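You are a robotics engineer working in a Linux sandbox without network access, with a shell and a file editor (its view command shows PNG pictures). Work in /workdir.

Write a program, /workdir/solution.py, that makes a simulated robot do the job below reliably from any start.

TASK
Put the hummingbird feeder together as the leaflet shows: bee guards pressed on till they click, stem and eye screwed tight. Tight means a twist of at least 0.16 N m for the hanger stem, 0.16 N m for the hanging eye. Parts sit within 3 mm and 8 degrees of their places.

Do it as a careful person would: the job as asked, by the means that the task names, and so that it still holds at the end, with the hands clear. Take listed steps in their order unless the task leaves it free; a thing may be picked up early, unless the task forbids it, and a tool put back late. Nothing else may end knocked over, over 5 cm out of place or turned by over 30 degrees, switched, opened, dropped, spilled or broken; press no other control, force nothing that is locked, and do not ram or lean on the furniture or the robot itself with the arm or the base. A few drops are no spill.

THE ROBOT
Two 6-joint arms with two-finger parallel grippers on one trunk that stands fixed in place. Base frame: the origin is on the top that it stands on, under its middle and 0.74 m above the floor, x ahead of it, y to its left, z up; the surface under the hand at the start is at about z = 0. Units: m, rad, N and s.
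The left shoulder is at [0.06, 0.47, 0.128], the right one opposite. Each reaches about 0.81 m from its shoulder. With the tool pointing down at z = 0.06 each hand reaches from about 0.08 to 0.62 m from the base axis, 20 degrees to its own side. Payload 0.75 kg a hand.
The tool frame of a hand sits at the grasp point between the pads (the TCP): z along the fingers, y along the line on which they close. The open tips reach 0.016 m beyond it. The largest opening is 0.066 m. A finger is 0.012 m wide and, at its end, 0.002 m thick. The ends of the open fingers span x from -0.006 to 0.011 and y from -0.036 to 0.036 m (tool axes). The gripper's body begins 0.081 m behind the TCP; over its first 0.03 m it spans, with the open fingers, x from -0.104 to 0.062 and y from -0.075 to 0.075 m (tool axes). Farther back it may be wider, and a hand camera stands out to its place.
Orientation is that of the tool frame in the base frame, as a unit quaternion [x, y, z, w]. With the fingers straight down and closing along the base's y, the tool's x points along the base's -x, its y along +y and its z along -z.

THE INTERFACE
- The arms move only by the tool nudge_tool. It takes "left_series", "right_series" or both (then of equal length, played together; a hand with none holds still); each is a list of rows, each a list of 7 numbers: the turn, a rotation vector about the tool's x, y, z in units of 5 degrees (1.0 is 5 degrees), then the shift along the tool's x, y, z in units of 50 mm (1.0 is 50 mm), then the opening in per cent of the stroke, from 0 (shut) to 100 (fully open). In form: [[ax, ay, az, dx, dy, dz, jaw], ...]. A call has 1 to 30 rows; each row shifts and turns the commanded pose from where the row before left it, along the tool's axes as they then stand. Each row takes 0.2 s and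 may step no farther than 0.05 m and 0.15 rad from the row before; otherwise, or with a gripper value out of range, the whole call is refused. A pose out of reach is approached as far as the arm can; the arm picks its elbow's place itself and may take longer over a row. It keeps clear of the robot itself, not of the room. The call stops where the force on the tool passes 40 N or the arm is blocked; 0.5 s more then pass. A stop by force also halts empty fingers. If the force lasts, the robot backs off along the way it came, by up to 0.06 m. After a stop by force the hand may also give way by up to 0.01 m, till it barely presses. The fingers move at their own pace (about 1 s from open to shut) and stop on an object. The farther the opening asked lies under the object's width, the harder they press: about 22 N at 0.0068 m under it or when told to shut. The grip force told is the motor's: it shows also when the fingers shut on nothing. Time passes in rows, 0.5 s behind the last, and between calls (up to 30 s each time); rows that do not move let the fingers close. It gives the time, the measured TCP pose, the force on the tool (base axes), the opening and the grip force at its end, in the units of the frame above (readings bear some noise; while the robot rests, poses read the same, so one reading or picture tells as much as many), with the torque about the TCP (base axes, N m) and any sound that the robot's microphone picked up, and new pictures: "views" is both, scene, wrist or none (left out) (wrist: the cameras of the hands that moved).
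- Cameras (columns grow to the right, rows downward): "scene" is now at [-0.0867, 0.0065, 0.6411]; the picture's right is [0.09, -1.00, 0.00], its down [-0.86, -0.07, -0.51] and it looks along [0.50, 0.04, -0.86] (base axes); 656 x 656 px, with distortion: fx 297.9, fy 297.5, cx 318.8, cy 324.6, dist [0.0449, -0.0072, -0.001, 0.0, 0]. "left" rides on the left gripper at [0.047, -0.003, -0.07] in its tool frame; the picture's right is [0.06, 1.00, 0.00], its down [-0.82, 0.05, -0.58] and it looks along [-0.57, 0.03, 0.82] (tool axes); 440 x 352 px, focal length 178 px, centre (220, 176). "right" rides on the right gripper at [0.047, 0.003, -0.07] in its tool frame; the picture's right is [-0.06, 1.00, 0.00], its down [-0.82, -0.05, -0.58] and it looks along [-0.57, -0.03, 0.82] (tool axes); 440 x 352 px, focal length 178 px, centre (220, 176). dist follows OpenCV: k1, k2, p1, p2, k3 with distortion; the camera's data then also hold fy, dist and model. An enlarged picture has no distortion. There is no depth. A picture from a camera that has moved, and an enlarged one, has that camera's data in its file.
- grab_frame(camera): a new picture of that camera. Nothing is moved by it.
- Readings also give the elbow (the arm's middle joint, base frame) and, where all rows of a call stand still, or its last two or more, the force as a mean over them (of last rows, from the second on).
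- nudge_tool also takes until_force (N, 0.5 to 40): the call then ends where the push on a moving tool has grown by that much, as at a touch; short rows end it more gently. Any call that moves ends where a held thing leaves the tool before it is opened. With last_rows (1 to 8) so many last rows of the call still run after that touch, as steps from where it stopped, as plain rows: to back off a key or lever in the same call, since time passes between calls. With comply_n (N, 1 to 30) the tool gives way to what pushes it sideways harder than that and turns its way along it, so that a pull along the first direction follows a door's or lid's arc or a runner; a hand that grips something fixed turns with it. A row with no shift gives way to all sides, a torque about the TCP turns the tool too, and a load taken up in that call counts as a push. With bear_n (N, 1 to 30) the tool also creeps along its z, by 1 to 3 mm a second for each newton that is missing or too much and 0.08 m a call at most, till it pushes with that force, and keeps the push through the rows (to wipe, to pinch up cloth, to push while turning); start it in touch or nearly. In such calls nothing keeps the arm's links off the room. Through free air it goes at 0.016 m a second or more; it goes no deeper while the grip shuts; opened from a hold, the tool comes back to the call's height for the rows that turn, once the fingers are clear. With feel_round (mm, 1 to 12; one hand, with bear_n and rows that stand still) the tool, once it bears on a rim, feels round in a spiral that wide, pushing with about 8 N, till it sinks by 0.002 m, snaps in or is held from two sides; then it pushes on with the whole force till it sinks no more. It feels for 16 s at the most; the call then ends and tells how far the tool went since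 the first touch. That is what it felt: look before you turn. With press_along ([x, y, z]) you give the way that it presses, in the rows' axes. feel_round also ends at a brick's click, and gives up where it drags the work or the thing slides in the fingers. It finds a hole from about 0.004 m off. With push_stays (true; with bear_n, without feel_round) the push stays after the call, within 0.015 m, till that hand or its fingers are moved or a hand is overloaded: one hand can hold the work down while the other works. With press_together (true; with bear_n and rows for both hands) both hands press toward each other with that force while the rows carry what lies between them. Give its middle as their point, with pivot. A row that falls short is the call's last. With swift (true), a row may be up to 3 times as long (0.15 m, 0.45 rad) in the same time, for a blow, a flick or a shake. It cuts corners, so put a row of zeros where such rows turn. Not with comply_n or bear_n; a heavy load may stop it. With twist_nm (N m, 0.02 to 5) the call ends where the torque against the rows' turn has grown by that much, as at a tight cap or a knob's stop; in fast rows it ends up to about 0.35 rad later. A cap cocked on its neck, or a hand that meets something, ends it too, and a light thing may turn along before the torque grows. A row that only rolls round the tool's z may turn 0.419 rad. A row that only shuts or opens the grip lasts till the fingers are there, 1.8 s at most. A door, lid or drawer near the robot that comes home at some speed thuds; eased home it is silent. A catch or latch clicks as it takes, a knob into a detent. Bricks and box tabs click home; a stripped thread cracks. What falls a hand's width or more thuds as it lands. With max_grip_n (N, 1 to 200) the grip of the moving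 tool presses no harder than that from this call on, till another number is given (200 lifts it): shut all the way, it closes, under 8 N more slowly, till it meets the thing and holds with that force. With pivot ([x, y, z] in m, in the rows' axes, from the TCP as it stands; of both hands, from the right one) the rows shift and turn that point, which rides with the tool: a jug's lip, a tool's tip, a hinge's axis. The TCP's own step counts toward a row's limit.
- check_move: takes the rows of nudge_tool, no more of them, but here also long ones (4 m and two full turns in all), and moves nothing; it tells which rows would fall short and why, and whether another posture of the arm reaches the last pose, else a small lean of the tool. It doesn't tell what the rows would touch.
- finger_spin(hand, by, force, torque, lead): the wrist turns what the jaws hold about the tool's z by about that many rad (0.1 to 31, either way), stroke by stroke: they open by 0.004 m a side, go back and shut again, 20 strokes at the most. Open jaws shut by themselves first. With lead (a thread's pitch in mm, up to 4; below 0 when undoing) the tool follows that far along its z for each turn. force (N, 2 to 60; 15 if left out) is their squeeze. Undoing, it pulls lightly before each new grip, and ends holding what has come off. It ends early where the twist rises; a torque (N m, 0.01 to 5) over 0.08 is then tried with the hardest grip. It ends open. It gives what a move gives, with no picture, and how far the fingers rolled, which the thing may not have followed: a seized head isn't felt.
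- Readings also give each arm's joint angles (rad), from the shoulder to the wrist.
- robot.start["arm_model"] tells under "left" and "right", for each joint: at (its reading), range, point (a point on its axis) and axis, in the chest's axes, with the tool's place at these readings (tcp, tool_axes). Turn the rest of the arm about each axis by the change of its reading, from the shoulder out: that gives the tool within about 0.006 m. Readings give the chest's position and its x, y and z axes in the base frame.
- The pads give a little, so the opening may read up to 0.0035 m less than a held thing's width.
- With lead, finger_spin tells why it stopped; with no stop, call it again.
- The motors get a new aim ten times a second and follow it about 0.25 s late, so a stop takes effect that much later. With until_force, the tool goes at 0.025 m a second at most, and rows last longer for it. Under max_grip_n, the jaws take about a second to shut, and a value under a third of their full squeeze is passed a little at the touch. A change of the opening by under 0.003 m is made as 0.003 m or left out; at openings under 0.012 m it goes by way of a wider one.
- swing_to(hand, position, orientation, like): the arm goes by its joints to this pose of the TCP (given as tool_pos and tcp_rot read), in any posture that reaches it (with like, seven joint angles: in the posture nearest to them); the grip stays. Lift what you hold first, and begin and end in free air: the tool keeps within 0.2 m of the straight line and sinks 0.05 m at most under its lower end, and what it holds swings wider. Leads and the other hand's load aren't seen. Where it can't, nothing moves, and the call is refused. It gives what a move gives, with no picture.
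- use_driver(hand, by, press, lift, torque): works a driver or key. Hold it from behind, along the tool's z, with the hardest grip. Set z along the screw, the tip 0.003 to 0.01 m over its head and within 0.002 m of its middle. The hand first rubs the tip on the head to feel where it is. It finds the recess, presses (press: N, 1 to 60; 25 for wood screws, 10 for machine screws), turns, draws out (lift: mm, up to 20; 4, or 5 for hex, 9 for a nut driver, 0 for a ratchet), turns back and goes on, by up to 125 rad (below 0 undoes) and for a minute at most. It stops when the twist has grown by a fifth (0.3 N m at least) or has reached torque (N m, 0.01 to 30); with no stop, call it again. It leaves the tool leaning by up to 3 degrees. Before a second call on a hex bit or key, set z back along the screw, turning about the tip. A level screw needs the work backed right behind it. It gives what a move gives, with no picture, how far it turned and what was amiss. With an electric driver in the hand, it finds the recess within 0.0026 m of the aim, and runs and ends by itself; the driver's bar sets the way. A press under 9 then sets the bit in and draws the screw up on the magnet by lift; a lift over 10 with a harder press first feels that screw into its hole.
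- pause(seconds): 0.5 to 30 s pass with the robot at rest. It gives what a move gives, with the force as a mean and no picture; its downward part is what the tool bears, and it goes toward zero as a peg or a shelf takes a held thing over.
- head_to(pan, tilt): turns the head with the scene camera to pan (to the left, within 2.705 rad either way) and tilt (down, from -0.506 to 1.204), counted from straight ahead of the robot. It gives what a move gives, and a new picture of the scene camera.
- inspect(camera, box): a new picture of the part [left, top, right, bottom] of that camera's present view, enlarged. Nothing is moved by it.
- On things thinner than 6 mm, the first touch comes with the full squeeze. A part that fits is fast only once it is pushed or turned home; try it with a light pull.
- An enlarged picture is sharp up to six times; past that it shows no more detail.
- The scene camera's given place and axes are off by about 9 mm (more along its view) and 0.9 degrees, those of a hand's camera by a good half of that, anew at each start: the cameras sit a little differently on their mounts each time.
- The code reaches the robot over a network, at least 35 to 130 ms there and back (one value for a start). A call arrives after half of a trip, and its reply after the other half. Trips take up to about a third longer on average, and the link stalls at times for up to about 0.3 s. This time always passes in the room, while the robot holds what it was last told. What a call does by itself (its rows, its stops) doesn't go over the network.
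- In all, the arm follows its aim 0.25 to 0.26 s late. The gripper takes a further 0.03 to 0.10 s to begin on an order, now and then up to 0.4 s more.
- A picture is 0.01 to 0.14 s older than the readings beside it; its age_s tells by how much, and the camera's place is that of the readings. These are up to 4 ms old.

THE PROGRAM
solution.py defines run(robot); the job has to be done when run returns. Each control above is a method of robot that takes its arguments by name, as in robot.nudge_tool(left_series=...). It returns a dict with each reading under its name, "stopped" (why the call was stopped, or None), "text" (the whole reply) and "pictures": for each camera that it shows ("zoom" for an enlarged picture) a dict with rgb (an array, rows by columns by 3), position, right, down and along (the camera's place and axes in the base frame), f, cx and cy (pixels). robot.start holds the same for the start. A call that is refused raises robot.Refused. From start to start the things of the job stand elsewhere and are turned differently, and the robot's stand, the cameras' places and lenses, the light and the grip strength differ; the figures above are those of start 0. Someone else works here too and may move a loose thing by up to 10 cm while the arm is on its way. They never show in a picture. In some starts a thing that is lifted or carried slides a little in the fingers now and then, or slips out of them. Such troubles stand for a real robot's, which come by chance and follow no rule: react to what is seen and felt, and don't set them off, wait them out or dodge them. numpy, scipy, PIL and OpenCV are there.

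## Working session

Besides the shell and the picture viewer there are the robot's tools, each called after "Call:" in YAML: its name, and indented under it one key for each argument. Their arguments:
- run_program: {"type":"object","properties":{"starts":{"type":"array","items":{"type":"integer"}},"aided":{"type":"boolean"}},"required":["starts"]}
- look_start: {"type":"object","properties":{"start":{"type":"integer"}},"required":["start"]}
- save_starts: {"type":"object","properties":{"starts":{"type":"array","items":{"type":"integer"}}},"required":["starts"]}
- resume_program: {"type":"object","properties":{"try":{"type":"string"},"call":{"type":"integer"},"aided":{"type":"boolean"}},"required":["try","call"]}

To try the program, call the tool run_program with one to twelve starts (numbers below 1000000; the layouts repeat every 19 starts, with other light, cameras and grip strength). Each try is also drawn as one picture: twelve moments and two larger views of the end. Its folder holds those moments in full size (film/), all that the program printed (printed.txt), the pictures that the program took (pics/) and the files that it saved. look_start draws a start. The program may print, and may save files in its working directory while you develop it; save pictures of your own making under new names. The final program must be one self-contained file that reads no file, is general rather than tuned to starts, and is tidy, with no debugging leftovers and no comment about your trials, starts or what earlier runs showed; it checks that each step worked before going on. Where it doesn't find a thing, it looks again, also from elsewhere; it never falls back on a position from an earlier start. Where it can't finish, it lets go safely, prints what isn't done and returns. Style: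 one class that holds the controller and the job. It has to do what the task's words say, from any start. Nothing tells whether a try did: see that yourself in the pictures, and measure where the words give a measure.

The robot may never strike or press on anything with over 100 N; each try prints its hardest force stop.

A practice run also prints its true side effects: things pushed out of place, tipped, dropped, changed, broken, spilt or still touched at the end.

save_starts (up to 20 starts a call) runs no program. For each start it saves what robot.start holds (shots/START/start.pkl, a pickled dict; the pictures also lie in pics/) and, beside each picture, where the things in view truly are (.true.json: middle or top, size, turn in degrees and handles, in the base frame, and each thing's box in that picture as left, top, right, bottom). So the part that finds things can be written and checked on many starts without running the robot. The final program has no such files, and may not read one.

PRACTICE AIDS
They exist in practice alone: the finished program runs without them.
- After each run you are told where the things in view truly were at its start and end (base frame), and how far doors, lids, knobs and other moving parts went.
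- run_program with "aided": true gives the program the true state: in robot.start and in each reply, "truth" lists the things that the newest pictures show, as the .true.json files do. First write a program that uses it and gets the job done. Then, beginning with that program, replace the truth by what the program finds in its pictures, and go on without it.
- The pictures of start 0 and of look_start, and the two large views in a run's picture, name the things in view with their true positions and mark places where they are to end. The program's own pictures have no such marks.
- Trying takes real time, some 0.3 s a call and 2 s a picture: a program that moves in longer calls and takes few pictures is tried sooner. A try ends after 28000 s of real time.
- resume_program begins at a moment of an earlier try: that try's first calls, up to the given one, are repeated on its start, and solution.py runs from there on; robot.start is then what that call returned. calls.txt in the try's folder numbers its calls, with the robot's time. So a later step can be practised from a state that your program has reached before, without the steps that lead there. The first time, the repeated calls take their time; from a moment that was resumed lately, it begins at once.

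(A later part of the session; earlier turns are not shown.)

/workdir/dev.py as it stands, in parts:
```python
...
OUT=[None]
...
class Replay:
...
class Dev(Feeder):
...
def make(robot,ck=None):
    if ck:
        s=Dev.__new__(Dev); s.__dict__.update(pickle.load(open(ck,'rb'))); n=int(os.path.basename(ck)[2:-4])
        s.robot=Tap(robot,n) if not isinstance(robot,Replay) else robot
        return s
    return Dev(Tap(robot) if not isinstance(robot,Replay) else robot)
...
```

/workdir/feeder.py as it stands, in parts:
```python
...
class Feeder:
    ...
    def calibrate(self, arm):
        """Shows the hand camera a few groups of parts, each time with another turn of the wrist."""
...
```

```bash
cd /workdir && cut -c1-200 runs/033_start104/dev.txt | grep -v "obs scene z[34]" | head -c 26000
```

```text
[2 2s] CHECKPOINT f cover
[2 2s] survey
[3 6s]   go l 17 [282 470 249] e [ 2.1  0.3 -1. ] dq [  1   3   1   0 -10   5] F [2.6, -0.2, 1.2]
[4 8s]   go r 6 [ 279 -470  251] e [-0.9  0.1  1. ] dq [ 0 -5  1  0  1 -4] F [1.9, 1.1, 1.3]
[17 9s] CHECKPOINT f cover
[17 9s] calibrate right
[18 22s]   go r 9 [ 260 -261  139] e [ 0.2 -0.5 -0.8] dq [-2  1  1  1 -1  0] F [1.0, 0.5, 0.3]
[19 22s]   obs right z1.0 moat13 True share 0.88/81 d [-1.45  2.76  3.58] [ 1.6  1.5 -1. ] err [-8.   8.2 -0. ] tilt 0
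[19 22s]   obs right z1.0 guard7 True share 0.88/17 d [ 6.67 -0.38 11.24] [-1.8 -0.1  1.4] err [-9.8 11.4  0. ] tilt 0
[19 22s]   obs right z1.0 flower5 True share 0.74/42 d [-1.68 -1.89  0.07] [ 0.2 -0.4  0.2] err [-18.5   0.5  -0.5] tilt 0
[19 22s]   obs right z1.0 guard9 True share 1.00/27 d [-0.38 -2.53  1.86] [0.5 0.6 0.1] err [-15.9   9.   -0. ] tilt 0
[19 22s]   obs right z1.0 flower6 True share 0.97/73 d [-0.89 -1.16 -3.06] [-0.4 -0.6  0.2] err [-13.8   5.8  -0.5] tilt 0
[19 22s]   obs right z1.0 flower3 True share 1.00/57 d [-0.81 -0.45 -0.45] [ 0.  -0.5  0.1] err [-13.    7.2  -0.5] tilt 0
[19 22s]   obs right z1.0 flower4 True share 0.84/82 d [ 0.41 -0.11  0.34] [ 0.1  0.1 -0. ] err [-9.4  5.2 -0.5] tilt 0
[19 22s]   obs right z1.0 guard10 True share 1.00/23 d [0.13 0.01 0.08] [-0. -0. -0.] err [-10.3   7.9   0. ] tilt 0
[19 22s]   obs right z1.0 guard11 True share 1.00/28 d [0.23 0.14 0.07] [-0.  0. -0.] err [-11.    5.5   0. ] tilt 0
[20 27s]   go r 13 [ 340 -182  140] e [-0.4 -2.5  0.5] dq [-2 -4  3 -6  5  0] F [-2.5, -1.1, -1.4]
[21 27s]   obs right z1.0 dish0 True share 1.00/42 d [-1.94 -3.2  -3.38] [-0.1  0.5 -0.1] err [-13.    7.6   1.4] tilt 0
[21 27s]   obs right z1.0 guard7 True share 0.97/34 d [-7.38 -1.5   2.41] [-0.2 -1.   0.2] err [-10.5   8.7   0. ] tilt 0
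[21 27s]   obs right z1.0 flower5 True share 0.96/78 d [-0.42 -0.28  0.39] [-0.   0.  -0.1] err [-12.3   6.4  -0.5] tilt 0
[21 27s]   obs right z1.0 flower3 True share 0.90/73 d [0.42 0.72 0.37] [-0.1  0.2 -0.2] err [-11.8   3.4  -0.5] tilt 0
[21 27s]   obs right z1.0 flower4 True share 0.63/67 d [-0.16  0.    0.4 ] [ 0.1 -0.   0. ] err [-11.9   3.1  -0.5] tilt 0
[21 27s]   obs right z1.0 guard10 True share 0.93/30 d [-0.05  0.09 -0.01] [-0. -0.  0.] err [-11.5   4.4   0. ] tilt 0
[21 27s]   obs right z1.0 guard11 True share 1.00/26 d [-0.15  0.11  0.09] [ 0. -0.  0.] err [-10.5   3.3   0. ] tilt 0
[22 30s]   go r 12 [ 379 -181  140] e [-0.8 -1.  -0.2] dq [ 0 -2  4 -2  1 -4] F [-3.1, -2.7, -0.7]
[23 30s]   obs right z1.0 moat13 True share 0.85/46 d [-1.27  0.92 -1.58] [-0.2  0.1  0.2] err [-10.7   4.   -0. ] tilt 0
[23 30s]   obs right z1.0 guard7 True share 0.92/38 d [ 0.41  2.2  -0.25] [-0.2  0.   0.1] err [-10.6   3.2   0. ] tilt 0
[23 30s]   obs right z1.0 flower5 True share 1.00/57 d [-0.03 -0.49 -0.17] [ 0.1 -0.1  0.1] err [-11.8   1.9  -0.5] tilt 0
[23 30s]   obs right z1.0 flower3 True share 0.75/44 d [-0.17 -0.06  0.26] [0.  0.1 0. ] err [-11.5   2.7  -0.5] tilt 0
[23 30s]   obs right z1.0 flower4 True share 0.82/34 d [ 0.12 -0.01  0.02] [ 0.  0. -0.] err [-11.1   2.5  -0.5] tilt 0
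[23 30s]   obs right z1.0 guard10 True share 1.00/22 d [-0.02  0.05  0.02] [-0.  0.  0.] err [-10.7   3.    0. ] tilt 0
[23 30s]   obs right z1.0 guard11 True share 0.84/19 d [-0.02  0.03  0.  ] [ 0. -0.  0.] err [-10.1   2.7   0. ] tilt 0
[25 38s]   go r 30 [ 379 -141  140] e [-0.7 -0.8 -0.3] dq [-1 -3  6  1 -1  1] F [-3.2, -1.7, 0.0]
[26 38s]   obs right z1.0 dish0 True share 1.00/96 d [ 1.05 -0.3   0.49] [-0.  -0.2 -0.1] err [-9.2  2.7  1.4] tilt 0
[26 38s]   obs right z1.0 guard7 True share 1.00/23 d [-0.2  -0.06  0.16] [-0. -0.  0.] err [-10.    2.4   0. ] tilt 0
[26 38s]   obs right z1.0 flower5 True share 0.98/52 d [0.04 0.16 0.16] [-0.  0. -0.] err [-11.3   2.3  -0.5] tilt 0
[26 38s]   obs right z1.0 guard9 True share 1.00/30 d [ 0.02 -0.09 -0.39] [-0.  -0.1  0. ] err [-10.3   3.4  -0. ] tilt 0
[26 38s]   obs right z1.0 flower6 True share 0.80/65 d [-0.39 -0.17 -0.76] [-0.1 -0.1  0.1] err [-11.3   2.4  -0.5] tilt 0
[26 38s]   obs right z1.0 flower3 True share 0.83/66 d [-0.08 -0.14 -0.13] [-0.  0. -0.] err [-10.7   3.2  -0.5] tilt 0
[26 38s]   obs right z1.0 guard10 True share 0.97/29 d [-0.06 -0.    0.01] [-0. -0.  0.] err [-10.1   3.6   0. ] tilt 0
[27 43s]   go r 12 [ 262 -139  139] e [ 2.   0.8 -0.5] dq [-3  4 -4 -2 -3 -4] F [1.8, 2.3, 0.5]
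[28 43s]   obs right z1.0 guard7 True share 0.97/37 d [ 0.16  0.27 -0.42] [0.1 0.  0. ] err [-9.6  2.7  0. ] tilt 0
[28 43s]   obs right z1.0 flower5 True share 0.93/58 d [ 0.15  0.36 -0.13] [-0.  -0.1 -0. ] err [-10.7   3.   -0.6] tilt 0
[28 43s]   obs right z1.0 guard9 True share 0.89/19 d [-0.03  0.05  0.12] [-0.  0.  0.] err [-9.7  3.8  0. ] tilt 0
[28 43s]   obs right z1.0 flower6 True share 0.71/35 d [-0.07 -0.02  0.15] [0. 0. 0.] err [-11.    2.7  -0.5] tilt 0
[28 43s]   obs right z1.0 flower3 True share 0.84/49 d [-0.06 -0.19 -0.03] [ 0. -0.  0.] err [-10.5   3.7  -0.5] tilt 0
[28 43s]   obs right z1.0 flower4 True share 0.78/74 d [-0.41 -0.   -0.01] [ 0. -0. -0.] err [-10.6   3.1  -0.4] tilt 0
[28 43s]   obs right z1.0 guard10 True share 0.96/28 d [-0.03  0.01 -0.02] [-0. -0. -0.] err [-10.1   3.7   0. ] tilt 0
[28 43s]   obs right z1.0 guard11 True share 0.86/36 d [0.01 0.13 0.01] [-0. -0. -0.] err [-9.7  3.2  0.1] tilt 0
[28 43s] CHECKPOINT f cover
[28 43s] calibrate left
[29 49s]   go r 13 [ 280 -471  250] e [ 0.5 -1.  -0. ] dq [-7  1 -1  3 -1 -6] F [1.8, 0.7, 1.1]
[30 52s]   go l 9 [262 259 140] e [ 2.  -0.7 -0.4] dq [ 3  4 -2  0 -6 -7] F [0.3, -0.1, 0.2]
[31 52s]   obs left z1.0 cover1 True share 0.62/450 d [-15.16  15.57   2.46] [-1.5  5.4 -1.5] err [-10.6   1.9  -0.2] tilt 0
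[31 52s]   obs left z1.0 stem12 False share 0.72/135 d [0. 0. 0.] [0. 0. 0.] err [-11.7   2.2   0.2] tilt 95
[31 52s]   obs left z1.0 guard8 True share 0.72/18 d [ 0.68 -0.7  -8.33] [ 1.  -1.4  0.2] err [-10.3   1.4  -0. ] tilt 0
[31 52s]   obs left z1.0 eye14 True share 0.87/95 d [-3.16  3.86 -1.34] [0.8 0.7 1.2] err [-11.2   1.5   0.4] tilt 104
[32 56s]   go l 11 [297 100 140] e [-2.5  0.5  0.5] dq [-4 -3  2 -3  6  0] F [-1.2, 2.7, -0.4]
[33 56s]   obs left z1.0 dish0 True share 0.84/76 d [15.37 13.23  2.71] [ 2.3  0.3 -0.1] err [-11.1   2.9   1.4] tilt 0
[33 56s]   obs left z1.0 guard7 True share 0.89/28 d [-2.83  1.15 -4.86] [ 0.7 -0.3 -1. ] err [-11.3   3.6   0. ] tilt 0
[33 56s]   obs left z1.0 guard8 False share 0.30/20 d [-0.  0.  0.] [-0.  0. -0.] err [-11.8   3.   -0. ] tilt 0
[33 56s]   obs left z1.0 eye14 True share 0.75/160 d [-1.79 -3.31 -0.54] [ 0.6 -0.  -0.4] err [-11.3   2.8   0.3] tilt 104
[34 60s]   go l 13 [300 140 141] e [ 0.1 -0.1  1.3] dq [ 3 -4  0 -6 -2  2] F [1.7, -3.2, 0.8]
[35 60s]   obs left z1.0 cover1 True share 0.58/377 d [-9.29  1.77 -0.95] [ 0.6  0.1 -0.4] err [-11.6   2.7  -0.1] tilt 0
[35 60s]   obs left z1.0 stem12 False share 0.86/115 d [-0.  0. -0.] [-0. -0. -0.] err [-11.8   3.    0.2] tilt 95
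[35 60s]   obs left z1.0 guard8 False share 0.10/31 d [ 0.  0. -0.] [-0.  0. -0.] err [-11.1   3.8  -0. ] tilt 0
[35 60s]   obs left z1.0 eye14 False share 0.77/122 d [ 0. -0.  0.] [0. 0. 0.] err [-11.6   3.4   0.2] tilt 104
[35 60s]   obs left z1.0 stem12 True share 0.76/115 d [-8.95 -4.17 -0.67] [-0.9 -0.1 -0.6] err [-14.5   1.6  -0.2] tilt 95
[35 60s]   obs left z1.0 guard8 False share 0.06/31 d [-0.  0.  0.] [ 0.  0. -0.] err [-13.9   4.   -0. ] tilt 0
[35 60s]   obs left z1.0 eye14 False share 0.76/120 d [-0.  0.  0.] [ 0. -0. -0.] err [-14.6   2.8   0.5] tilt 104
[35 60s]   obs left z1.0 cover1 False share 0.65/370 d [0. 0. 0.] [0. 0. 0.] err [-15.9   2.7  -0.1] tilt 0
[35 60s]   obs left z1.0 guard8 False share 0.00/29 d [-0.  0.  0.] [ 0. -0.  0.] err [-11.    2.7  -0. ] tilt 0
[35 60s]   obs left z1.0 eye14 False share 0.84/118 d [0. 0. 0.] [-0. -0.  0.] err [-11.3   2.8   0.3] tilt 104
[35 60s]   obs left z1.0 cover1 True share 0.58/377 d [-9.29  1.77 -0.95] [ 0.6  0.1 -0.4] err [-11.6   2.7  -0.1] tilt 0
[35 60s]   obs left z1.0 stem12 False share 0.86/115 d [-0.  0. -0.] [-0. -0. -0.] err [-11.8   3.    0.2] tilt 95
[37 68s]   go l 32 [260  22 141] e [-0.5  1.5  0.8] dq [ 0 -8 11 -1 -4  2] F [-1.0, 4.4, -1.1]
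[38 68s]   obs left z1.0 dish0 False share 0.88/43 d [0. 0. 0.] [-0.  0. -0.] err [-10.5   3.6   1.4] tilt 0
[38 68s]   obs left z1.0 moat13 True share 0.69/62 d [-1.85 -5.07  2.68] [ 0.2 -0.  -0. ] err [-10.9   2.8  -0.1] tilt 0
[38 68s]   obs left z1.0 stem12 False share 0.03/107 d [-0.  0. -0.] [-0.  0.  0.] err [-11.8   2.6   0.2] tilt 95
[38 68s]   obs left z1.0 guard11 False share 0.27/22 d [0. 0. 0.] [-0. -0. -0.] err [-10.8   2.6   0.1] tilt 0
[38 68s]   obs left z1.0 moat13 True share 0.69/62 d [-1.85 -5.07  2.68] [ 0.2 -0.  -0. ] err [-10.9   2.8  -0.1] tilt 0
[38 68s]   obs left z1.0 stem12 False share 0.03/107 d [-0.  0. -0.] [-0.  0.  0.] err [-11.8   2.6   0.2] tilt 95
[38 68s]   obs left z1.0 guard11 False share 0.27/22 d [0. 0. 0.] [-0. -0. -0.] err [-10.8   2.6   0.1] tilt 0
[38 68s]   obs left z1.0 dish0 False share 0.11/38 d [0. 0. 0.] [-0. -0. -0.] err [-10.5   3.4   1.4] tilt 0
[38 68s]   obs left z1.0 stem12 False share 0.71/112 d [ 0. -0.  0.] [ 0.  0. -0.] err [-11.5   3.1   0.2] tilt 95
[38 68s]   obs left z1.0 guard11 True share 0.95/21 d [-4.44 -9.52 -2.3 ] [ 0.  -0.8 -0.1] err [-11.   2.   0.] tilt 0
[38 68s]   obs left z1.0 dish0 False share 0.13/38 d [-0. -0. -0.] [-0.  0. -0.] err [-11.9   3.7   1.4] tilt 0
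[38 68s]   obs left z1.0 moat13 False share 0.45/62 d [0. 0. 0.] [-0.  0. -0.] err [-11.4   1.9  -0.1] tilt 0
[39 72s]   go l 14 [220  60 139] e [-0.3 -0.2 -0.7] dq [ 1 -1  5 -4 -6  2] F [1.7, -3.8, 0.8]
[40 72s]   obs left z1.0 moat13 True share 0.90/87 d [-7.3  -6.98 -1.33] [-0.3 -0.2 -0.3] err [-11.1   2.   -0.1] tilt 0
[40 72s]   obs left z1.0 flower2 True share 0.84/51 d [-0.16 -3.86  1.69] [ 0.5  0.1 -0. ] err [-10.5   1.9  -0.5] tilt 0
[40 72s]   obs left z1.0 eye14 False share 0.06/90 d [-0. -0.  0.] [-0.  0. -0.] err [-11.8   2.7   0.3] tilt 104
left bias [-26.18 -21.06  -3.73  -7.91  79.39 -43.58] sd [6.46 4.69 7.05 2.51 7.99 9.19] base [21.38  2.03 -0.84] mount [ 62.06   2.69 -62.49] sd [0.86 2.01 1.55]
right bias [ 37.99   3.68  -8.21 -10.8   -6.75  40.74] sd [6.42 2.42 3.94 1.31 3.7  8.93] base [ 0.61 -6.34 -2.15] mount [ 49.94  -1.   -62.89] sd [0.57 0.6  0.71]
[40 72s] CHECKPOINT f cover
[40 72s] advance
[40 72s] set_dish
[40 72s] relay flower2
[40 72s] pick left flower2 [150  20  20]/168
[41 75s]   go l 5 [150  18  62] e [-0.2 -1.2  2.5] dq [ 0 -1 -7 -2  5  0] F [-0.1, 0.1, 1.2]
[42 75s]   obs left z3.1 flower2 True share 0.66/291 d [-3.03 -2.84  2.18] [-0.1 -0.9  2.7] err [-1.1  0.7 -0.5] tilt 0
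[42 75s]   recog flower2 0:0.77/39 0:0.66/9 90:0.53/8 180:0.28/1 0:0.66/9 now 0 true 0
[43 76s]   go l 1 [162  21  60] e [ 2.4  2.8 -0.4] dq [ 4 -5  9  6 -2  2] F [-0.6, 2.7, 0.3]
[44 76s]   obs left z3.0 flower2 True share 0.89/259 d [-0.58 -0.39  1.15] [-0.  -0.8  0.2] err [-1.  -0.9 -0.5] tilt 0
[44 76s]   recog flower2 0:0.89/20 0:0.67/1 90:0.58/10 180:0.33/5 0:0.89/20 now 0 true 0
[45 78s]   go l 5 [161  17  27] e [1.3 0.  6.7] dq [  3 -15   2  -1   4   3] F [0.3, 5.2, 11.6]
[46 79s]   go l 1 [160  17  27] e [1.2 0.1 6.8] dq [  4 -14   0  -2   7   4] F [-0.4, 6.0, 9.5]
[47 80s]   go l 1 [160  17  27] e [1.  0.1 8.2] dq [  1 -17  -1   5  10  -3] F [0.3, 5.3, 10.9]
[48 81s]   go l 1 [160  16  27] e [1.5 0.4 9.6] dq [  5 -21   3  -3   9   5] F [-1.1, 7.5, 12.0]
[49 82s]   go l 1 [161  17  27] e [ 1.9 -1.9 11.1] dq [  4 -23  -1  -2   3   3] F [-0.2, 5.2, 10.6]
[49 82s]   grip flower2 w 50.4 N 0.0
[49 82s] pick RAISED RuntimeError("the hand hasn't got to its aim") 
[49 82s] FREE HANDS
[50 83s] withdraw left
[51 85s]   go l 4 [168  19  59] e [0.9 1.1 0.2] dq [ 0 -2  3  6  0  0] F [0.6, -0.1, -1.4]
[51 85s] survey
[52 91s]   go l 28 [281 471 251] e [0.7 0.6 1. ] dq [-1  5 -7  4  6 -2] F [2.0, -0.3, 0.8]
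[53 92s] advance
[53 92s] set_dish
[53 92s] relay flower2
[53 92s] pick right flower2 [164  17  20]/180
[54 97s]   go r 18 [162  17  57] e [-1.4  0.4 -2.9] dq [ 4  4  3 -3 -7  0] F [-0.5, -3.6, 0.5]
[55 97s]   obs right z3.0 flower2 True share 1.00/284 d [-0.32 -0.29  0.01] [-0.   0.  -6.9] err [-12.   -4.9  -0.5] tilt 0
[55 97s]   recog flower2 0:0.07/23 0:1.00/1 90:0.26/3 180:0.27/2 0:1.00/1 now 0 true 0
[56 98s]   REACH t the robot's body; short by 0.008 m and 0.017 rad)
right joints allow a turn about the tool's z of: [1.571, -4.363]
chest position: [-0.0, 0.0001, 0.1279]
chest axes: [[1.0, 0.0, 0.0], [0.0, 1.0, 0.0], [0.0, 0.0, 1.0]]
head pan, tilt: [0.002, 1.052]
[57 99s]   go r 1 [162  19  55] e [ 9.8  5.8 -4.4] dq [-15  25 -29  -4  -6  20] F [0.6, 3.3, -0.7]
[58 99s]   obs right z2.8 flower2 True share 1.00/269 d [-0.01 -0.04 -0.02] [0. 0. 0.] err [-12.2  -4.8  -0.5] tilt 0
[58 99s]   recog flower2 0:1.00/0 0:1.00/0 now 0 true 0
[59 100s]   REACH eet the robot's body; short by 0.003 m and 0.0 rad)
right joints allow a turn about the tool's z of: [1.571, -2.094]
chest position: [-0.0, 0.0001, 0.1279]
chest axes: [[1.0, 0.0, 0.0], [0.0, 1.0, 0.0], [0.0, 0.0, 1.0]]
head pan, tilt: [0.002, 1.052]
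[60 101s]   go r 2 [161  17  56] e [ 8.5  3.6 -3.9] dq [-13  19 -20  -5  -5  18] F [0.3, 0.8, -0.1]
[61 101s]   obs right z2.8 flower2 True share 1.00/270 d [-0.06  0.13  0.06] [-0.  0.  0.] err [-11.5  -4.9  -0.5] tilt 0
[61 101s]   recog flower2 0:1.00/2 0:1.00/2 now 0 true 0
[62 102s]   go r 1 [159  13  61] e [6.4 0.1 1.1] dq [-13   2  -8   0   3  -1] F [0.6, 3.1, -0.8]
[63 103s]   REACH et the robot's body; short by 0.01 m and 0.017 rad)
right joints allow a turn about the tool's z of: [1.571, -4.363]
chest position: [-0.0, 0.0001, 0.1279]
chest axes: [[1.0, 0.0, 0.0], [0.0, 1.0, 0.0], [0.0, 0.0, 1.0]]
head pan, tilt: [0.002, 1.052]
[64 104s]   go r 5 [159  12  57] e [ 5.6 -1.1 37.4] dq [-12 -47 -51   0  97  -2] F [0.0, 2.0, 0.0]
[65 105s]   go r 4 [159  11  21] e [ 6.  -1.6  1.3] dq [-12  -6   6  -1  -5  -2] F [-0.5, 1.0, 0.6]
[66 107s]   go r 2 [158  10  19] e [ 5.4 -2.4 -0.1] dq [-12  -3   5   0  -1  -1] F [-0.7, -2.4, -0.3]
[67 108s]   go r 1 [159  11  20] e [ 5.7 -2.2  0. ] dq [-12  -3   6   0  -3  -2] F [-0.5, -2.0, 0.1]
[68 109s]   go r 2 [159  11  20] e [ 5.6 -1.5  0. ] dq [-11  -1   2  -2  -2   0] F [-0.7, -2.2, -0.3]
[68 109s]   grip flower2 w 51.0 N 0.0
[68 109s] pick RAISED RuntimeError("the hand hasn't got to its aim") 
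[68 109s] FREE HANDS
[69 110s] withdraw right
[70 112s]   go r 4 [159  10  51] e [-0.3 -0.6 -0.2] dq [ 0  2 -3  0  7  1] F [0.1, 0.5, -1.7]
[70 112s] survey
[71 116s]   go r 18 [ 281 -468  250] e [0.8 1.5 0.5] dq [ 4  5 -5  3  3  5] F [1.5, 0.2, 1.8]
[72 118s] advance
[72 118s] set_dish
[72 118s] relay flower2
[72 118s] pick left flower2 [155  13  19]/168
[73 122s]   go l 17 [153  13  59] e [-1.7  0.5  0.6] dq [-2 -7 10 -4 -8  3] F [-1.2, 3.2, -0.4]
[74 122s]   obs left z3.3 flower2 True share 0.94/270 d [0.25 0.75 1.29] [ 0.3 -0.   3.9] err [-8.3  4.4 -0.4] tilt 0
[74 122s]   recog flower2 0:0.96/38 0:0.94/9 90:0.41/14 180:0.16/0 0:0.94/9 now 0 true 0
[75 124s]   go l 1 [159  21  60] e [ 1.3 -0.5  1.1] dq [ 2  1 -5  1  4  0] F [1.2, -3.1, -1.1]
[76 124s]   obs left z3.3 flower2 True share 0.98/274 d [-0.2   0.48  0.83] [ 0.4 -0.1 -0. ] err [-10.    3.5  -0.4] tilt 0
[76 124s]   recog flower2 0:0.98/15 0:0.99/10 90:0.38/6 180:0.33/0 0:0.98/15 now 0 true 0
[77 126s]   go l 5 [156  21  22] e [-0.3  0.1  3.2] dq [-1 -8  2  1  2 -7] F [0.6, 1.3, 4.8]
[78 127s]   go l 1 [156  21  22] e [-0.2 -0.   3.2] dq [ 0 -7  1 -1  3  1] F [-0.2, 2.2, 7.6]
[79 128s]   go l 1 [156  21  22] e [ 0.3 -1.   4.5] dq [ 1 -9  0 -2  1  2] F [-0.1, 2.4, 7.4]
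[80 129s]   go l 1 [156  21  22] e [ 0.4 -1.4  5.9] dq [  0 -13   0   0   0   0] F [-0.3, 3.1, 7.7]
[81 130s]   go l 1 [156  21  22] e [ 0.6 -1.5  7.3] dq [  0 -16   1   0   0   0] F [-0.6, 3.2, 7.6]
[82 131s]   grip flower2 w 32.2 N 33.4
[83 131s]   obs left z3.6 flower2 True share 1.00/296 d [ 0.6  -1.57  1.01] [2.  1.3 0.1] err [-8.2  3.2 -0.3] tilt 1
[84 133s]   go l 4 [156  20  60] e [-0.6  1.4 -0.7] dq [-2 -1  3  4  2 -3] F [-0.2, 0.0, -0.4]
[84 133s] put_down left flower2 [225 226   0]/0
[85 136s]   go l 10 [230 224  59] e [ 0.4 -0.2 -1.6] dq [ 4  5  2 -6 -5 -2] F [0.5, -1.6, -0.2]
[86 136s]   obs left z3.6 flower2 True share 1.00/293 d [0.22 0.24 0.65] [ 0.4 -0.1  0.1] err [-6.6 -2.1  0. ] tilt 2
[87 137s]   go l 4 [230 224  25] e [ 0.7 -0.8 -0.5] dq [ 3  4 -3 -6 -1  7] F [0.0, -0.4, 0.9]
[88 139s]   go l 3 [230 223  20] e [ 0.7 -1.3  2.8] dq [ 0 -5 -5 -1  7  6] F [-2.0, 3.8, 14.0]
[90 142s]   go l 5 [229 225  69] e [-0.4  0.3 -0.8] dq [ 0  4 -1  0  3  0] F [0.8, 0.2, -1.2]
[90 142s] relay dish0 (array([[0.26, 0.  , 0.  ]]), array([0.]))
[90 142s] pick left dish0 [324  17  24]/180
[91 146s]   go l 10 [322  18  97] e [-2.2  0.6  1. ] dq [-3 -4  4  1  4 -1] F [-1.6, 4.0, -0.1]
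[92 146s]   obs left z3.6 dish0 True share 1.00/214 d [-3.49 -1.15  0.32] [ 0.   0.5 -0.1] err [-7.8 -1.9  1.4] tilt 0
[92 146s]   recog dish0 0:1.00/12 0:1.00/12 now 0 true 0
[93 147s]   go l 1 [323  17  97] e [-1.8  1.9  1. ] dq [-1 -7  8 -1  4  0] F [-2.1, 4.9, -1.2]
[94 147s]   obs left z3.6 dish0 True share 0.99/213 d [-0.04  0.07  0.14] [0.  0.1 0. ] err [-7.9 -1.9  1.4] tilt 0
[94 147s]   recog dish0 0:0.99/2 0:0.99/2 now 0 true 0
[95 149s]   go l 6 [324  14  26] e [-0.6 -1.   1.6] dq [ 0 -2 -3 -6  2  4] F [-0.4, -1.0, 1.3]
[96 150s]   go l 1 [325  14  24] e [ 0.3 -0.7  0.5] dq [-1 -1  0  1 -3 -2] F [-1.1, 0.8, -0.2]
[97 151s]   grip dish0 w 18.8 N 33.0
[98 151s]   obs left z2.3 dish0 True share 0.92/259 d [-0.57  2.76  0.57] [-0.  -0.2 -1.3] err [-6.7 -3.1  1.9] tilt 0
[99 153s]   go l 4 [325  15  68] e [-0.8  0.1  3.2] dq [ 0 -6  0 -2  4  1] F [-0.6, 0.7, -2.9]
[99 153s] put_down left dish0 [260   0   0]/0
[100 155s]   go l 5 [263   3  68] e [-0.2  0.   3.8] dq [  1 -12   8  -4  -6   6] F [2.5, -3.6, -1.6]
[101 155s]   obs left z2.3 dish0 True share 0.93/258 d [-0.3   0.09  0.75] [-0.2 -0.9 -0.1] err [-7.5 -2.9  3. ] tilt 1
[102 156s]   go l 4 [263   1  36] e [ 0.  -2.7  6.1] dq [ 0 -8 -7 -5  3 -2] F [-0.4, 0.2, -0.2]
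[103 158s]   go l 3 [264   1  27] e [ 0.7 -2.5  5.6] dq [ 1 -7 -7 -4  2  3] F [0.6, -0.8, 1.4]
[105 161s]   go l 5 [263   5  74] e [-0.2  1.   0.1] dq [ 0 -4  7  1 -4 -2] F [-0.7, 0.2, -1.2]
[105 161s] fetch cover
[105 161s] pick left cover1 [324 387  23]/180
[106 164s]   go l 13 [324 387  64] e [-0.4 -0.5  0.7] dq [-2 -5  2  0 -2 -2] F [2.0, -0.7, -1.7]
[107 164s]   obs left z1.0 cover1 True share 0.76/780 d [ 1.47 -0.43 -1.19] [0.1 0.2 0.2] err [-1.  -6.1 -0.2] tilt 0
[107 164s]   recog cover1 0:0.84/55 0:0.76/13 0:0.76/13 now 0 true 0
[108 166s]   go l 1 [331 383  63] e [-1.2  0.4 -0.6] dq [-2 -1  4  3 -1 -3] F [-1.9, 0.2, 0.1]
[109 166s]   obs left z1.0 cover1 True share 0.81/791 d [ 0.17 -0.31 -0.18] [ 0.3  0.2 -0.5] err [-1.5 -5.5 -0.2] tilt 0
[109 166s]   recog cover1 0:0.81/27 0:0.81/17 0:0.81/27 now 0 true 0
[110 168s]   go l 5 [333 383  24] e [ 1.4 -0.2  0.9] dq [ 2  0 -4 -2  1 -4] F [-0.3, -0.8, 0.6]
[111 169s]   grip cover1 w 36.2 N 32.9
[112 169s]   obs left z1.0 cover1 True share 0.88/746 d [ 1.78 -0.56 -0.8 ] [ 0.5  1.  -0.3] err [-3.2 -3.7 -0.6] tilt 0
[113 171s]   go l 4 [331 384  63] e [-0.6 -0.3 -0.3] dq [ 0  4 -3 -2  7  3] F [0.3, 0.0, -2.6]
[113 171s] fetch -> left w [36.2, 63.0]
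[113 171s] fit left cover1
[114 176s]   go l 23 [203 132 103] e [-0.3  1.6  0.6] dq [ 0 -3  1  3  7  6] F [-1.3, 2.1, -1.7]
[115 176s]   obs left z1.0 cover1 True share 0.93/740 d [ 0.12  0.12 -0.22] [ 0.1  0.1 -0. ] err [-5.2  6.6 -0.8] tilt 3
[116 176s] fit RAISED RuntimeError("the cover isn't seen in the hand") 
left bias [-16.3   -0.16  -5.46   6.84  50.13 -40.14] sd [5.44 1.86 5.03 1.54 4.75 8.59] base [10.16  2.68 -0.91] mount [ 56.86   0.22 -67.  ] sd [0.67 1.32 1.15]
right bias [ 32.21   3.2   -7.9  -10.9   -6.37  40.23] sd [5.54 2.09 3.82 1.23 3.68 8.86] base [-0.78 -7.39 -2.24] mount [ 49.82  -1.09 -62.73] sd [0.56 0.58 0.69]
[116 176s] finish
[116 176s] FREE HANDS
[116 176s] withdraw left
[117 178s]   go l 4 [201 133 135] e [-1.5  1.9 -0.5] dq [ 0 -3  6 -4  3  4] F [0.1, -0.4, -2.3]
[117 178s] put_down left cover1 [450 300   0]/0
[118 183s]   go l 18 [452 302  65] e [-1.1  2.5  0.8] dq [ 5 -9 12 -1 -7  2] F [-2.4, 1.0, -1.2]
[119 183s]   obs left z1.0 cover1 True share 0.90/740 d [ 0.04 -0.04  0.03] [ 0. -0.  0.] err [-5.6 -3.2 -0.6] tilt 2
[120 184s]   go l 4 [454 299  32] e [ 1.1 -0.9  2.2] dq [ 0 -4 -1 -4 -2  0] F [0.3, -0.2, -0.1]
[121 186s]   go l 3 [455 299  24] e [ 1.3 -0.9  3.1] dq [ 1 -5 -4 -6  3  2] F [-1.7, 0.6, 3.2]
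[123 189s]   go l 5 [451 301  72] e [-2.4  1.4 -1.5] dq [ 1 -3 11 -1 -2  1] F [0.3, 0.2, -1.7]
[123 189s] withdraw left
[124 190s]   go l 4 [450 301 104] e [-0.9  0.5 -0.8] dq [ 1  0  2 -1  2 -1] F [-0.4, 0.0, -1.3]
[125 194s]   go l 10 [280 468 250] e [ 0.3 -2.3 -0.2] dq [-5  2 -1 -6  0 -6] F [1.8, 0.9, 1.2]
```

```bash
cd /workdir && cat src/b_vision.py | sed -n 1,233p
```

```text
# ---------------------------------------------------------------- pictures

def view_of(picture, camera):
    """A picture without distortion, taken by this camera."""
    image, f = picture["rgb"], picture["f"]
    centre = np.array([picture["cx"], picture["cy"]]) - 0.5
    if picture.get("dist") is not None:
        lens = np.array([[f, 0, centre[0]], [0, picture["fy"], centre[1]], [0, 0, 1]])
        plain = np.array([[f, 0, centre[0]], [0, f, centre[1]], [0, 0, 1]])
        image = cv2.undistort(image, lens, np.array(picture["dist"], float), None, plain)
    return Record(image=cv2.GaussianBlur(image.astype(np.float32), (0, 0), 0.7), f=f, centre=centre,
                  size=np.array(image.shape[1::-1]), camera=camera, colours={})


def camera_pose(picture):
    T = shift(picture["position"])
    axes = np.c_[picture["right"], picture["down"], picture["along"]]
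    T[:3, :3] = Rotation.from_matrix(axes).as_matrix()
    return T


def project(view, points):
    return points[..., :2] / np.maximum(points[..., 2:], 5 * MM) * view.f + view.centre


def cast(view, T, pixels, height):
    """Where the rays through these pixels of a camera at T meet a level plane."""
    flat = (pixels - view.centre) / view.f
    rays = np.concatenate([flat, np.ones_like(flat[..., :1])], -1) @ T[:3, :3].T
    return T[:3, 3] + rays * (height - T[2, 3]) / np.minimum(rays[..., 2:], -0.01)


def sample(view, pixels):
    return cv2.remap(view.image, pixels.astype(np.float32), None, cv2.INTER_CUBIC,
                     borderMode=cv2.BORDER_REPLICATE)


def likeness(rgb, colour):
    """From 0 to 1, how well pixels fit a part's colour."""
    if colour == "warm":
        return np.maximum(likeness(rgb, "red"), likeness(rgb, "gold"))
    r, g, b = rgb[..., 0], rgb[..., 1], rgb[..., 2]
    top = np.maximum(np.maximum(r, g), np.maximum(b, 0)) + 10
    if colour == "red":
        score = np.minimum((r - np.maximum(g, b)) / top - 0.25, 0.25 - (g - b) / top) / 0.06
    elif colour == "gold":
        score = np.minimum((np.minimum(r, g) - b) / top - 0.14, 0.45 - (r - g) / top) / 0.04
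    else:
        score = np.minimum((np.minimum(np.minimum(r, g), b) / top - 0.8) / 0.03, (top - 120) / 15)
    return 1 / (1 + np.exp(-np.clip(score, -20, 20)))


def colour_map(view, colour):
    if colour not in view.colours:
        view.colours[colour] = likeness(view.image, colour)
    return view.colours[colour]


def paint(image, corners, value=1):
    """Fills the convex hull of some pixel places."""
    hull = cv2.convexHull(np.round(np.clip(corners, -4000, 4000) * 8).astype(np.int32))
    cv2.fillConvexPoly(image, hull, value, shift=3)


def blank(view):
    return np.zeros(view.size[::-1], np.uint8)


def silhouette(view, shape, T, mask, value=1):
    """Paints a shape at T (camera frame) into a mask."""
    points = carry(T, shape.points)
    pixels = project(view, points)
    for piece in shape.pieces:
        if points[piece, 2].min() > 5 * MM:
            paint(mask, pixels[piece], value)
    return mask


def grown(mask, radius):
    return cv2.dilate(mask, cv2.getStructuringElement(cv2.MORPH_ELLIPSE, (2 * radius + 1,) * 2))


def outline(view, shape, T, hidden):
    """The visible outline of a shape: its points on the shape, pixels, normals and weights."""
    points = carry(T, shape.points)
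    pixels = project(view, points).astype(np.float32)
    own = np.zeros(2 * view.size[::-1], np.uint8)
    a, b = [np.zeros(0, int)], [np.zeros(0, int)]
    for piece in shape.pieces:
        if points[piece, 2].min() > 10 * MM:
            hull = cv2.convexHull(pixels[piece], returnPoints=False)[:, 0] + piece.start
            paint(own, pixels[hull] * 2 + 0.5)
            a.append(hull)
            b.append(np.roll(hull, -1))
    a, b = np.concatenate(a), np.concatenate(b)
    run = pixels[b] - pixels[a]
    length = np.linalg.norm(run, axis=1) + 1e-9
    begins = np.r_[0, np.cumsum(length)]
    along = np.arange(0, begins[-1], 2.0)
    k = np.searchsorted(begins, along, "right") - 1
    a, b, share = a[k], b[k], ((along - begins[k]) / length[k])[:, None]
    at = pixels[a] + run[k] * share
    normal = run[k][:, ::-1] * [1, -1] / length[k, None]
    keep = ((at > 4) & (at < view.size - 5)).all(1)
    for distance in (1.2, 3):
        u, v = np.clip(np.round((at + normal * distance) * 2 + 0.5), 0, 2 * view.size - 1).astype(int).T
        keep &= (own[v, u] == 0) & (hidden[v // 2, u // 2] == 0)
    share = share * points[a, 2:] / (share * points[a, 2:] + (1 - share) * points[b, 2:])
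    on_shape = shape.points[a] * (1 - share) + shape.points[b] * share
    return on_shape[keep], at[keep], normal[keep], shape.trust[a][keep]


def find_edges(view, at, normal, colour, reach):
    """How far along each normal the part's colour ends, and where such an edge was found."""
    offsets = np.arange(-reach - 3, reach + 3.01, 0.5)
    rgb = sample(view, at[:, None] + normal[:, None] * offsets[:, None])
    slope = np.linalg.norm(rgb[:, 7:-5] - rgb[:, 5:-7], axis=2)
    like = likeness(rgb, colour)
    inside = np.maximum(like[:, 2:-10], like[:, :-12])
    outside = np.minimum(like[:, 10:-2], like[:, 12:])
    score = slope * inside * (1 - outside) * np.exp(-0.5 * (offsets[6:-6] / reach) ** 2)
    score = score[:, 1:-1] * (slope[:, 1:-1] >= np.maximum(slope[:, :-2], slope[:, 2:]))
    i, k = np.arange(len(at)), score.argmax(1)
    before, peak, after = slope[i, k], slope[i, k + 1], slope[i, k + 2]
    fine = 0.25 * (before - after) / np.minimum(before - 2 * peak + after, -1e-6)
    return offsets[k + 7] + fine, score[i, k] > 4


def fit_outline(view, shape, start, expected, doubt, hidden):
    """Fits a shape's outline to a picture.  Gives the share of the outline that was found, how surprising
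    its pose is, and the information matrix and vector about the twist from the expected pose."""
    scale = view.f / carry(start, shape.middle[None])[0, 2]
    prior = np.zeros((7, 7))
    prior[:6, :6] = np.linalg.inv(doubt)
    prior[6, 6] = 1 / (0.2 + 0.04 * MM * scale) ** 2  # a seventh unknown: edges that all lie too far out
    T, swell = start, 0.0
    for reach in (3 + MM * scale, 2.5 + 0.4 * MM * scale, 3, 2):
        on_shape, at, normal, trust = outline(view, shape, T, hidden)
        total = len(at)
        if total < 10:
            return Record(total=total, share=0, surprise=0)
        offset, found = find_edges(view, at, normal, shape.colour, reach)
        on_shape, normal, trust = on_shape[found], normal[found], trust[found]
        edge = at[found] + normal * offset[found, None]
        for _ in range(3):
            points = carry(T, on_shape)
            error = ((project(view, points) - edge) * normal).sum(1) + swell
            slope = np.c_[normal, -(normal * points[:, :2]).sum(1) / points[:, 2]]
            slope = (slope * view.f / points[:, 2:]) @ T[:3, :3]
            J = np.c_[slope, np.cross(on_shape, slope), np.ones(len(error))]
            weight = 1.3 * trust / (1 + (error / (0.4 * reach)) ** 2) ** 2
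            H, now = J.T @ (J * weight[:, None]), np.r_[gap(expected, T), swell]
            pull = H @ now - J.T @ (weight * error)
            change = np.linalg.solve(H + prior, pull) - now
            T, swell = T @ step(change[:6]), swell + change[6]
    link, moved = H[:6, 6] / (H[6, 6] + prior[6, 6]), gap(expected, T)
    return Record(total=total, share=(abs(error) < 0.8 + 0.15 * MM * scale).sum() / total,
                  surprise=moved @ prior[:6, :6] @ moved,
                  H=H[:6, :6] - np.outer(link, H[6, :6]), pull=pull[:6] - link * pull[6])


def match_silhouette(view, shape, poses, window, hidden):
    """The best score and pose among these poses (camera frame), shifted by up to window pixels."""
    evidence = np.where(hidden, 0, 2 * colour_map(view, shape.colour) - 1).astype(np.float32)
    square = np.ones((7, 7), np.uint8)
    best = -1.0, poses[0]
    for T in poses:
        pixels = project(view, carry(T, shape.points))
        low, high = np.maximum(pixels.min(0), 0), np.minimum(pixels.max(0), view.size)
        if (high - low).min() < 3:
            continue
        cell = max(1, (high - low).max() / (160 if shape.radius > 0.06 else 56))
        corner, margin = low - 4 * cell, int(np.ceil(window / cell))
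        size = np.ceil((high - low) / cell + 8).astype(int)
        mask = np.zeros(size[::-1], np.uint8)
        for piece in shape.pieces:
            paint(mask, (pixels[piece] - corner) / cell)
        inner, outer = mask - 0.8 * cv2.erode(mask, square), cv2.dilate(mask, square) - mask
        template = (inner / max(inner.sum(), 1) - outer / max(outer.sum(), 1)) / 2
        area = cv2.warpAffine(evidence, np.c_[np.eye(2) * cell, corner - margin * cell],
                              tuple(size + 2 * margin), flags=cv2.INTER_LINEAR | cv2.WARP_INVERSE_MAP)
        _, score, _, at = cv2.minMaxLoc(cv2.matchTemplate(area, template.astype(np.float32), cv2.TM_CCORR))
        if score > best[0]:
            depth = carry(T, shape.middle[None])[0, 2]
            best = score, shift(np.r_[(np.array(at) - margin) * cell * depth / view.f, 0]) @ T
    return best


# ---------------------------------------------------------------- the map of the table

CELL = 2.5 * MM
MAP_CORNER = np.array([-0.3, -0.9])
MAP_PLACES = np.stack(np.meshgrid(MAP_CORNER[0] + CELL * np.arange(480),
                                  MAP_CORNER[1] + CELL * np.arange(720)), -1)


def look_up(chart, points):
    cells = ((points[..., :2] - MAP_CORNER) / CELL + 0.5).astype(int)
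    return chart[np.clip(cells[..., 1], 0, chart.shape[0] - 1), np.clip(cells[..., 0], 0, chart.shape[1] - 1)]


def robot_heights():
    """The camera's pole and the bases of the arms."""
    heights = np.zeros(MAP_PLACES.shape[:2], np.float32)
    for radius, height in ((0.054, 0.015), (0.04, 0.05), (0.024, 1.0)):
        heights[apart(MAP_PLACES, (0, 0)) < radius] = height
    for shoulder in SHOULDERS.values():
        offset = MAP_PLACES - shoulder[:2]
        heights[(offset[..., 0] < 0) & (abs(offset[..., 1]) < 0.06)] = 0.09
        for radius, height in ((0.108, 0.025), (0.075, 0.08), (0.06, 0.19)):
            heights = np.maximum(heights, np.float32(height) * (apart(MAP_PLACES, shoulder) < radius))
    return heights


def leaflet_heights(view, T):
    """The leaflet, which leans back from a straight edge, and the wall behind it."""
    places = np.concatenate([MAP_PLACES, np.zeros_like(MAP_PLACES[..., :1])], -1)
    rgb = sample(view, project(view, carry(inverse(T), places)))
    hue = rgb / (rgb.sum(-1, keepdims=True) + 1) - 1 / 3
    x, y = MAP_PLACES[..., 0], MAP_PLACES[..., 1]
    table = np.median(hue[(x > 0.08) & (x < 0.4) & (abs(y) < 0.35)], 0)
    other = (hue @ table < 0.4 * table @ table) & (x > 0.3) & (abs(y) < 0.62)
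    other = cv2.morphologyEx(other.astype(np.uint8), cv2.MORPH_OPEN, np.ones((9, 9), np.uint8))
    other[:, -1] = 1
    labels = cv2.connectedComponents(other)[1]
    front = x[0, (labels == labels[0, -1]).argmax(1)]
    lines = np.arange(0.3, 0.67, CELL)[:, None, None] + np.arange(-0.25, 0.25, 0.01)[:, None] * (y[:, 0] + 0.2)
    lines = lines.reshape(-1, len(front))
    line = lines[(abs(lines - front) < 4 * MM).sum(1).argmax()]  # what lies before it are parts
    edge = cv2.erode(np.maximum(front, line).astype(np.float32)[:, None], np.ones((13, 1), np.uint8))
    return np.where(x > edge, np.minimum(0.02 + 4.5 * (x - edge), 0.3), 0).astype(np.float32)
```

```bash
cd /workdir && cat > t31.py <<'E'
from dev import *
import dev
dev.OUT[0]=sys.stdout
d='runs/033_start104'
s=make(Replay(d,28),d+'/ck28.pkl'); Dev.DRAW=staticmethod(lambda n,r:n in(31,33,35)); 
try: s.calibrate(s.arms[0])
except End as e: print(e)
E
python3 t31.py | head -8; python3 -c "
import cv2,numpy as np
cv2.imwrite('v/a.png',np.hstack([cv2.imread(f'v/o{n:04d}.png') for n in (31,35)]))"
```

```text
[28 43s] calibrate left
[29 49s]   go r 13 [ 280 -471  250] e [ 0.5 -1.  -0. ] dq [-7  1 -1  3 -1 -6] F [1.8, 0.7, 1.1]
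[30 52s]   go l 9 [262 259 140] e [ 2.  -0.7 -0.4] dq [ 3  4 -2  0 -6 -7] F [0.3, -0.1, 0.2]
[31 52s]   obs left z1.0 cover1 True share 0.62/450 d [-15.16  15.57   2.46] [-1.5  5.4 -1.5] err [-10.6   1.9  -0.2] tilt 0
[31 52s]   obs left z1.0 stem12 False share 0.72/135 d [0. 0. 0.] [0. 0. 0.] err [-11.7   2.2   0.2] tilt 95
[31 52s]   obs left z1.0 guard8 True share 0.72/18 d [ 0.68 -0.7  -8.33] [ 1.  -1.4  0.2] err [-10.3   1.4  -0. ] tilt 0
[31 52s]   obs left z1.0 eye14 True share 0.87/95 d [-3.16  3.86 -1.34] [0.8 0.7 1.2] err [-11.2   1.5   0.4] tilt 104
[32 56s]   go l 11 [297 100 140] e [-2.5  0.5  0.5] dq [-4 -3  2 -3  6  0] F [-1.2, 2.7, -0.4]Traceback (most recent call last):
  File "/workdir/dev.py", line 131, in f
    try: r=getattr(super(Dev,s),name)(*a,**k)
           ~~~~~~~~~~~~~~~~~~~~~~~~~~^^^^^^^^
  File "/workdir/feeder.py", line 827, in calibrate
    self.look_around(arm)
    ~~~~~~~~~~~~~~~~^^^^^
  File "/workdir/feeder.py", line 804, in look_around
    results = [self.observe(view, part) for part in order[first:] + order[:first]]
               ~~~~~~~~~~~~^^^^^^^^^^^^
  File "/workdir/dev.py", line 74, in observe
    say(s.tag(),'  obs',view.camera.name,'z%.1f'%(view.f/view.camera.f),s.nm(part),r,'share %.2f/%d'%(f.share,f.total) if f else '','d',d[:3]*1000,np.round(d[3:]/DEG,1),*(('err',np.round((s.place(part)-t['centre'])*1000,1),'tilt',t['tilt']) if t else ()))
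    ~~~^^^^^^^^^^^^^^^^^^^^^^^^^^^^^^^^^^^^^^^^^^^^^^^^^^^^^^^^^^^^^^^^^^^^^^^^^^^^^^^^^^^^^^^^^^^^^^^^^^^^^^^^^^^^^^^^^^^^^^^^^^^^^^^^^^^^^^^^^^^^^^^^^^^^^^^^^^^^^^^^^^^^^^^^^^^^^^^^^^^^^^^^^^^^^^^^^^^^^^^^^^^^^^^^^^^^^^^^^^^^^^^^^^^^^^^^^^^^^^^^^^^^^^^^
  File "/workdir/dev.py", line 11, in say
    print(*a,file=OUT[0],flush=True)
    ~~~~~^^^^^^^^^^^^^^^^^^^^^^^^^^^
BrokenPipeError: [Errno 32] Broken pipe

During handling of the above exception, another exception occurred:

Traceback (most recent call last):
  File "/workdir/t31.py", line 6, in <module>
    try: s.calibrate(s.arms[0])
         ~~~~~~~~~~~^^^^^^^^^^^
  File "/workdir/dev.py", line 133, in f
    if not hasattr(e,'told'): e.told=1; say(s.tag(),name,'RAISED',repr(e),'' if type(e) is RuntimeError else traceback.format_exc())
                                        ~~~^^^^^^^^^^^^^^^^^^^^^^^^^^^^^^^^^^^^^^^^^^^^^^^^^^^^^^^^^^^^^^^^^^^^^^^^^^^^^^^^^^^^^^^^^
  File "/workdir/dev.py", line 11, in say
    print(*a,file=OUT[0],flush=True)
    ~~~~~^^^^^^^^^^^^^^^^^^^^^^^^^^^
BrokenPipeError: [Errno 32] Broken pipe
Exception ignored on flushing sys.stdout:
BrokenPipeError: [Errno 32] Broken pipe
[ WARN:0@0.029] global loadsave.cpp:275 findDecoder imread_('v/o0035.png'): can't open/read file: check file path/integrity
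Traceback (most recent call last):
  File "<string>", line 3, in <module>
    cv2.imwrite('v/a.png',np.hstack([cv2.imread(f'v/o{n:04d}.png') for n in (31,35)]))
                          ~~~~~~~~~^^^^^^^^^^^^^^^^^^^^^^^^^^^^^^^^^^^^^^^^^^^^^^^^^^
ValueError: all the input arrays must have same number of dimensions, but the array at index 0 has 3 dimension(s) and the array at index 1 has 1 dimension(s)
```

```bash
cd /workdir && python3 t31.py > /dev/null; python3 -c "
import cv2,numpy as np
cv2.imwrite('v/a.png',np.hstack([cv2.imread(f'v/o{n:04d}.png') for n in (31,35)]))"; grep "obs scene" runs/033_start104/dev.txt | cut -c1-170 | head -20; ls runs | cut -d_ -f1 | uniq -c | tr '\n' ' '; du -sh runs; df -h . | tail -1
```

```text
[6 9s]   obs scene z4.0 cover1 True share 0.92/1577 d [-0.59 -2.93 -3.24] [ 0.6 -0.1 -0.7] err [-12.2   5.7  -0.2] tilt 0
[7 9s]   obs scene z4.0 dish0 True share 1.00/99 d [-0.13  0.39 -0.17] [-0. -0. -0.] err [-9.5  6.2  1.4] tilt 0
[7 9s]   obs scene z4.0 guard7 True share 0.92/48 d [ 0.05 -0.19  0.04] [-0.  0. -0.] err [-8.8  7.4  0. ] tilt 0
[7 9s]   obs scene z4.0 guard8 True share 0.83/48 d [ 0.19 -0.95 -0.03] [ 0. -0.  0.] err [-10.8   6.6  -0. ] tilt 0
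[7 9s]   obs scene z4.0 eye14 True share 0.79/226 d [ 0.16 -0.06 -0.03] [0.4 0.4 0.9] err [-11.3   6.   -0. ] tilt 104
[7 9s]   obs scene z4.0 flower2 True share 0.98/113 d [-0.16 -0.07  0.17] [0.  0.  3.9] err [-10.2   4.3  -0.5] tilt 0
[8 9s]   obs scene z4.0 moat13 True share 1.00/176 d [0.42 0.29 0.22] [ 0.   0.  -0.1] err [-8.8  5.2  0. ] tilt 0
[8 9s]   obs scene z4.0 guard9 True share 0.93/54 d [-0.57 -0.49 -0.03] [-0. -0.  0.] err [-7.   6.8 -0. ] tilt 0
[8 9s]   obs scene z4.0 guard10 True share 0.98/52 d [ 0.13 -0.47  0.01] [ 0.  0. -0.] err [-8.6  6.6 -0. ] tilt 0
[8 9s]   obs scene z4.0 guard11 True share 0.96/55 d [ 0.08 -0.04  0.04] [ 0.  0. -0.] err [-8.1  5.3  0. ] tilt 0
[8 9s]   obs scene z4.0 flower3 True share 1.00/110 d [0.05 0.18 0.25] [0.  0.  0.5] err [-8.7  6.3 -0.5] tilt 0
[8 9s]   obs scene z4.0 flower4 True share 0.97/116 d [ 0.11 -0.11  0.27] [0.  0.  4.5] err [-9.   5.  -0.5] tilt 0
[10 9s]   obs scene z4.0 stem12 True share 0.88/215 d [ 2.    0.07 -1.54] [-0.5 -1.9  0.4] err [-11.5   5.1   0.2] tilt 95
[14 9s]   obs scene z4.0 flower5 True share 0.97/100 d [-0.02  0.61  0.18] [-0.   0.   5.1] err [-10.8   7.2  -0.5] tilt 0
[17 9s]   obs scene z4.0 flower6 True share 0.98/110 d [0.3  0.34 0.2 ] [0.  0.  1.6] err [-9.2  6.6 -0.5] tilt 0
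[116 176s]   obs scene z4.6 cover1 False share 0.94/1587 d [ 0. -0.  0.] [-0. -0.  0.] err [-4.2  6.6 -0.8] tilt 3
      1 002       1 003       1 004       1 005       1 006       2 013       1 014       1 015       1 016       1 017       1 018       1 019       1 020       1 021       2 022       1 023       8 024       2 025       1 026      12 027       1 028      12 029       8 030      12 031      12 032       1 033 12G	runs
/dev/vda        252G   13G   69G  16% /
```

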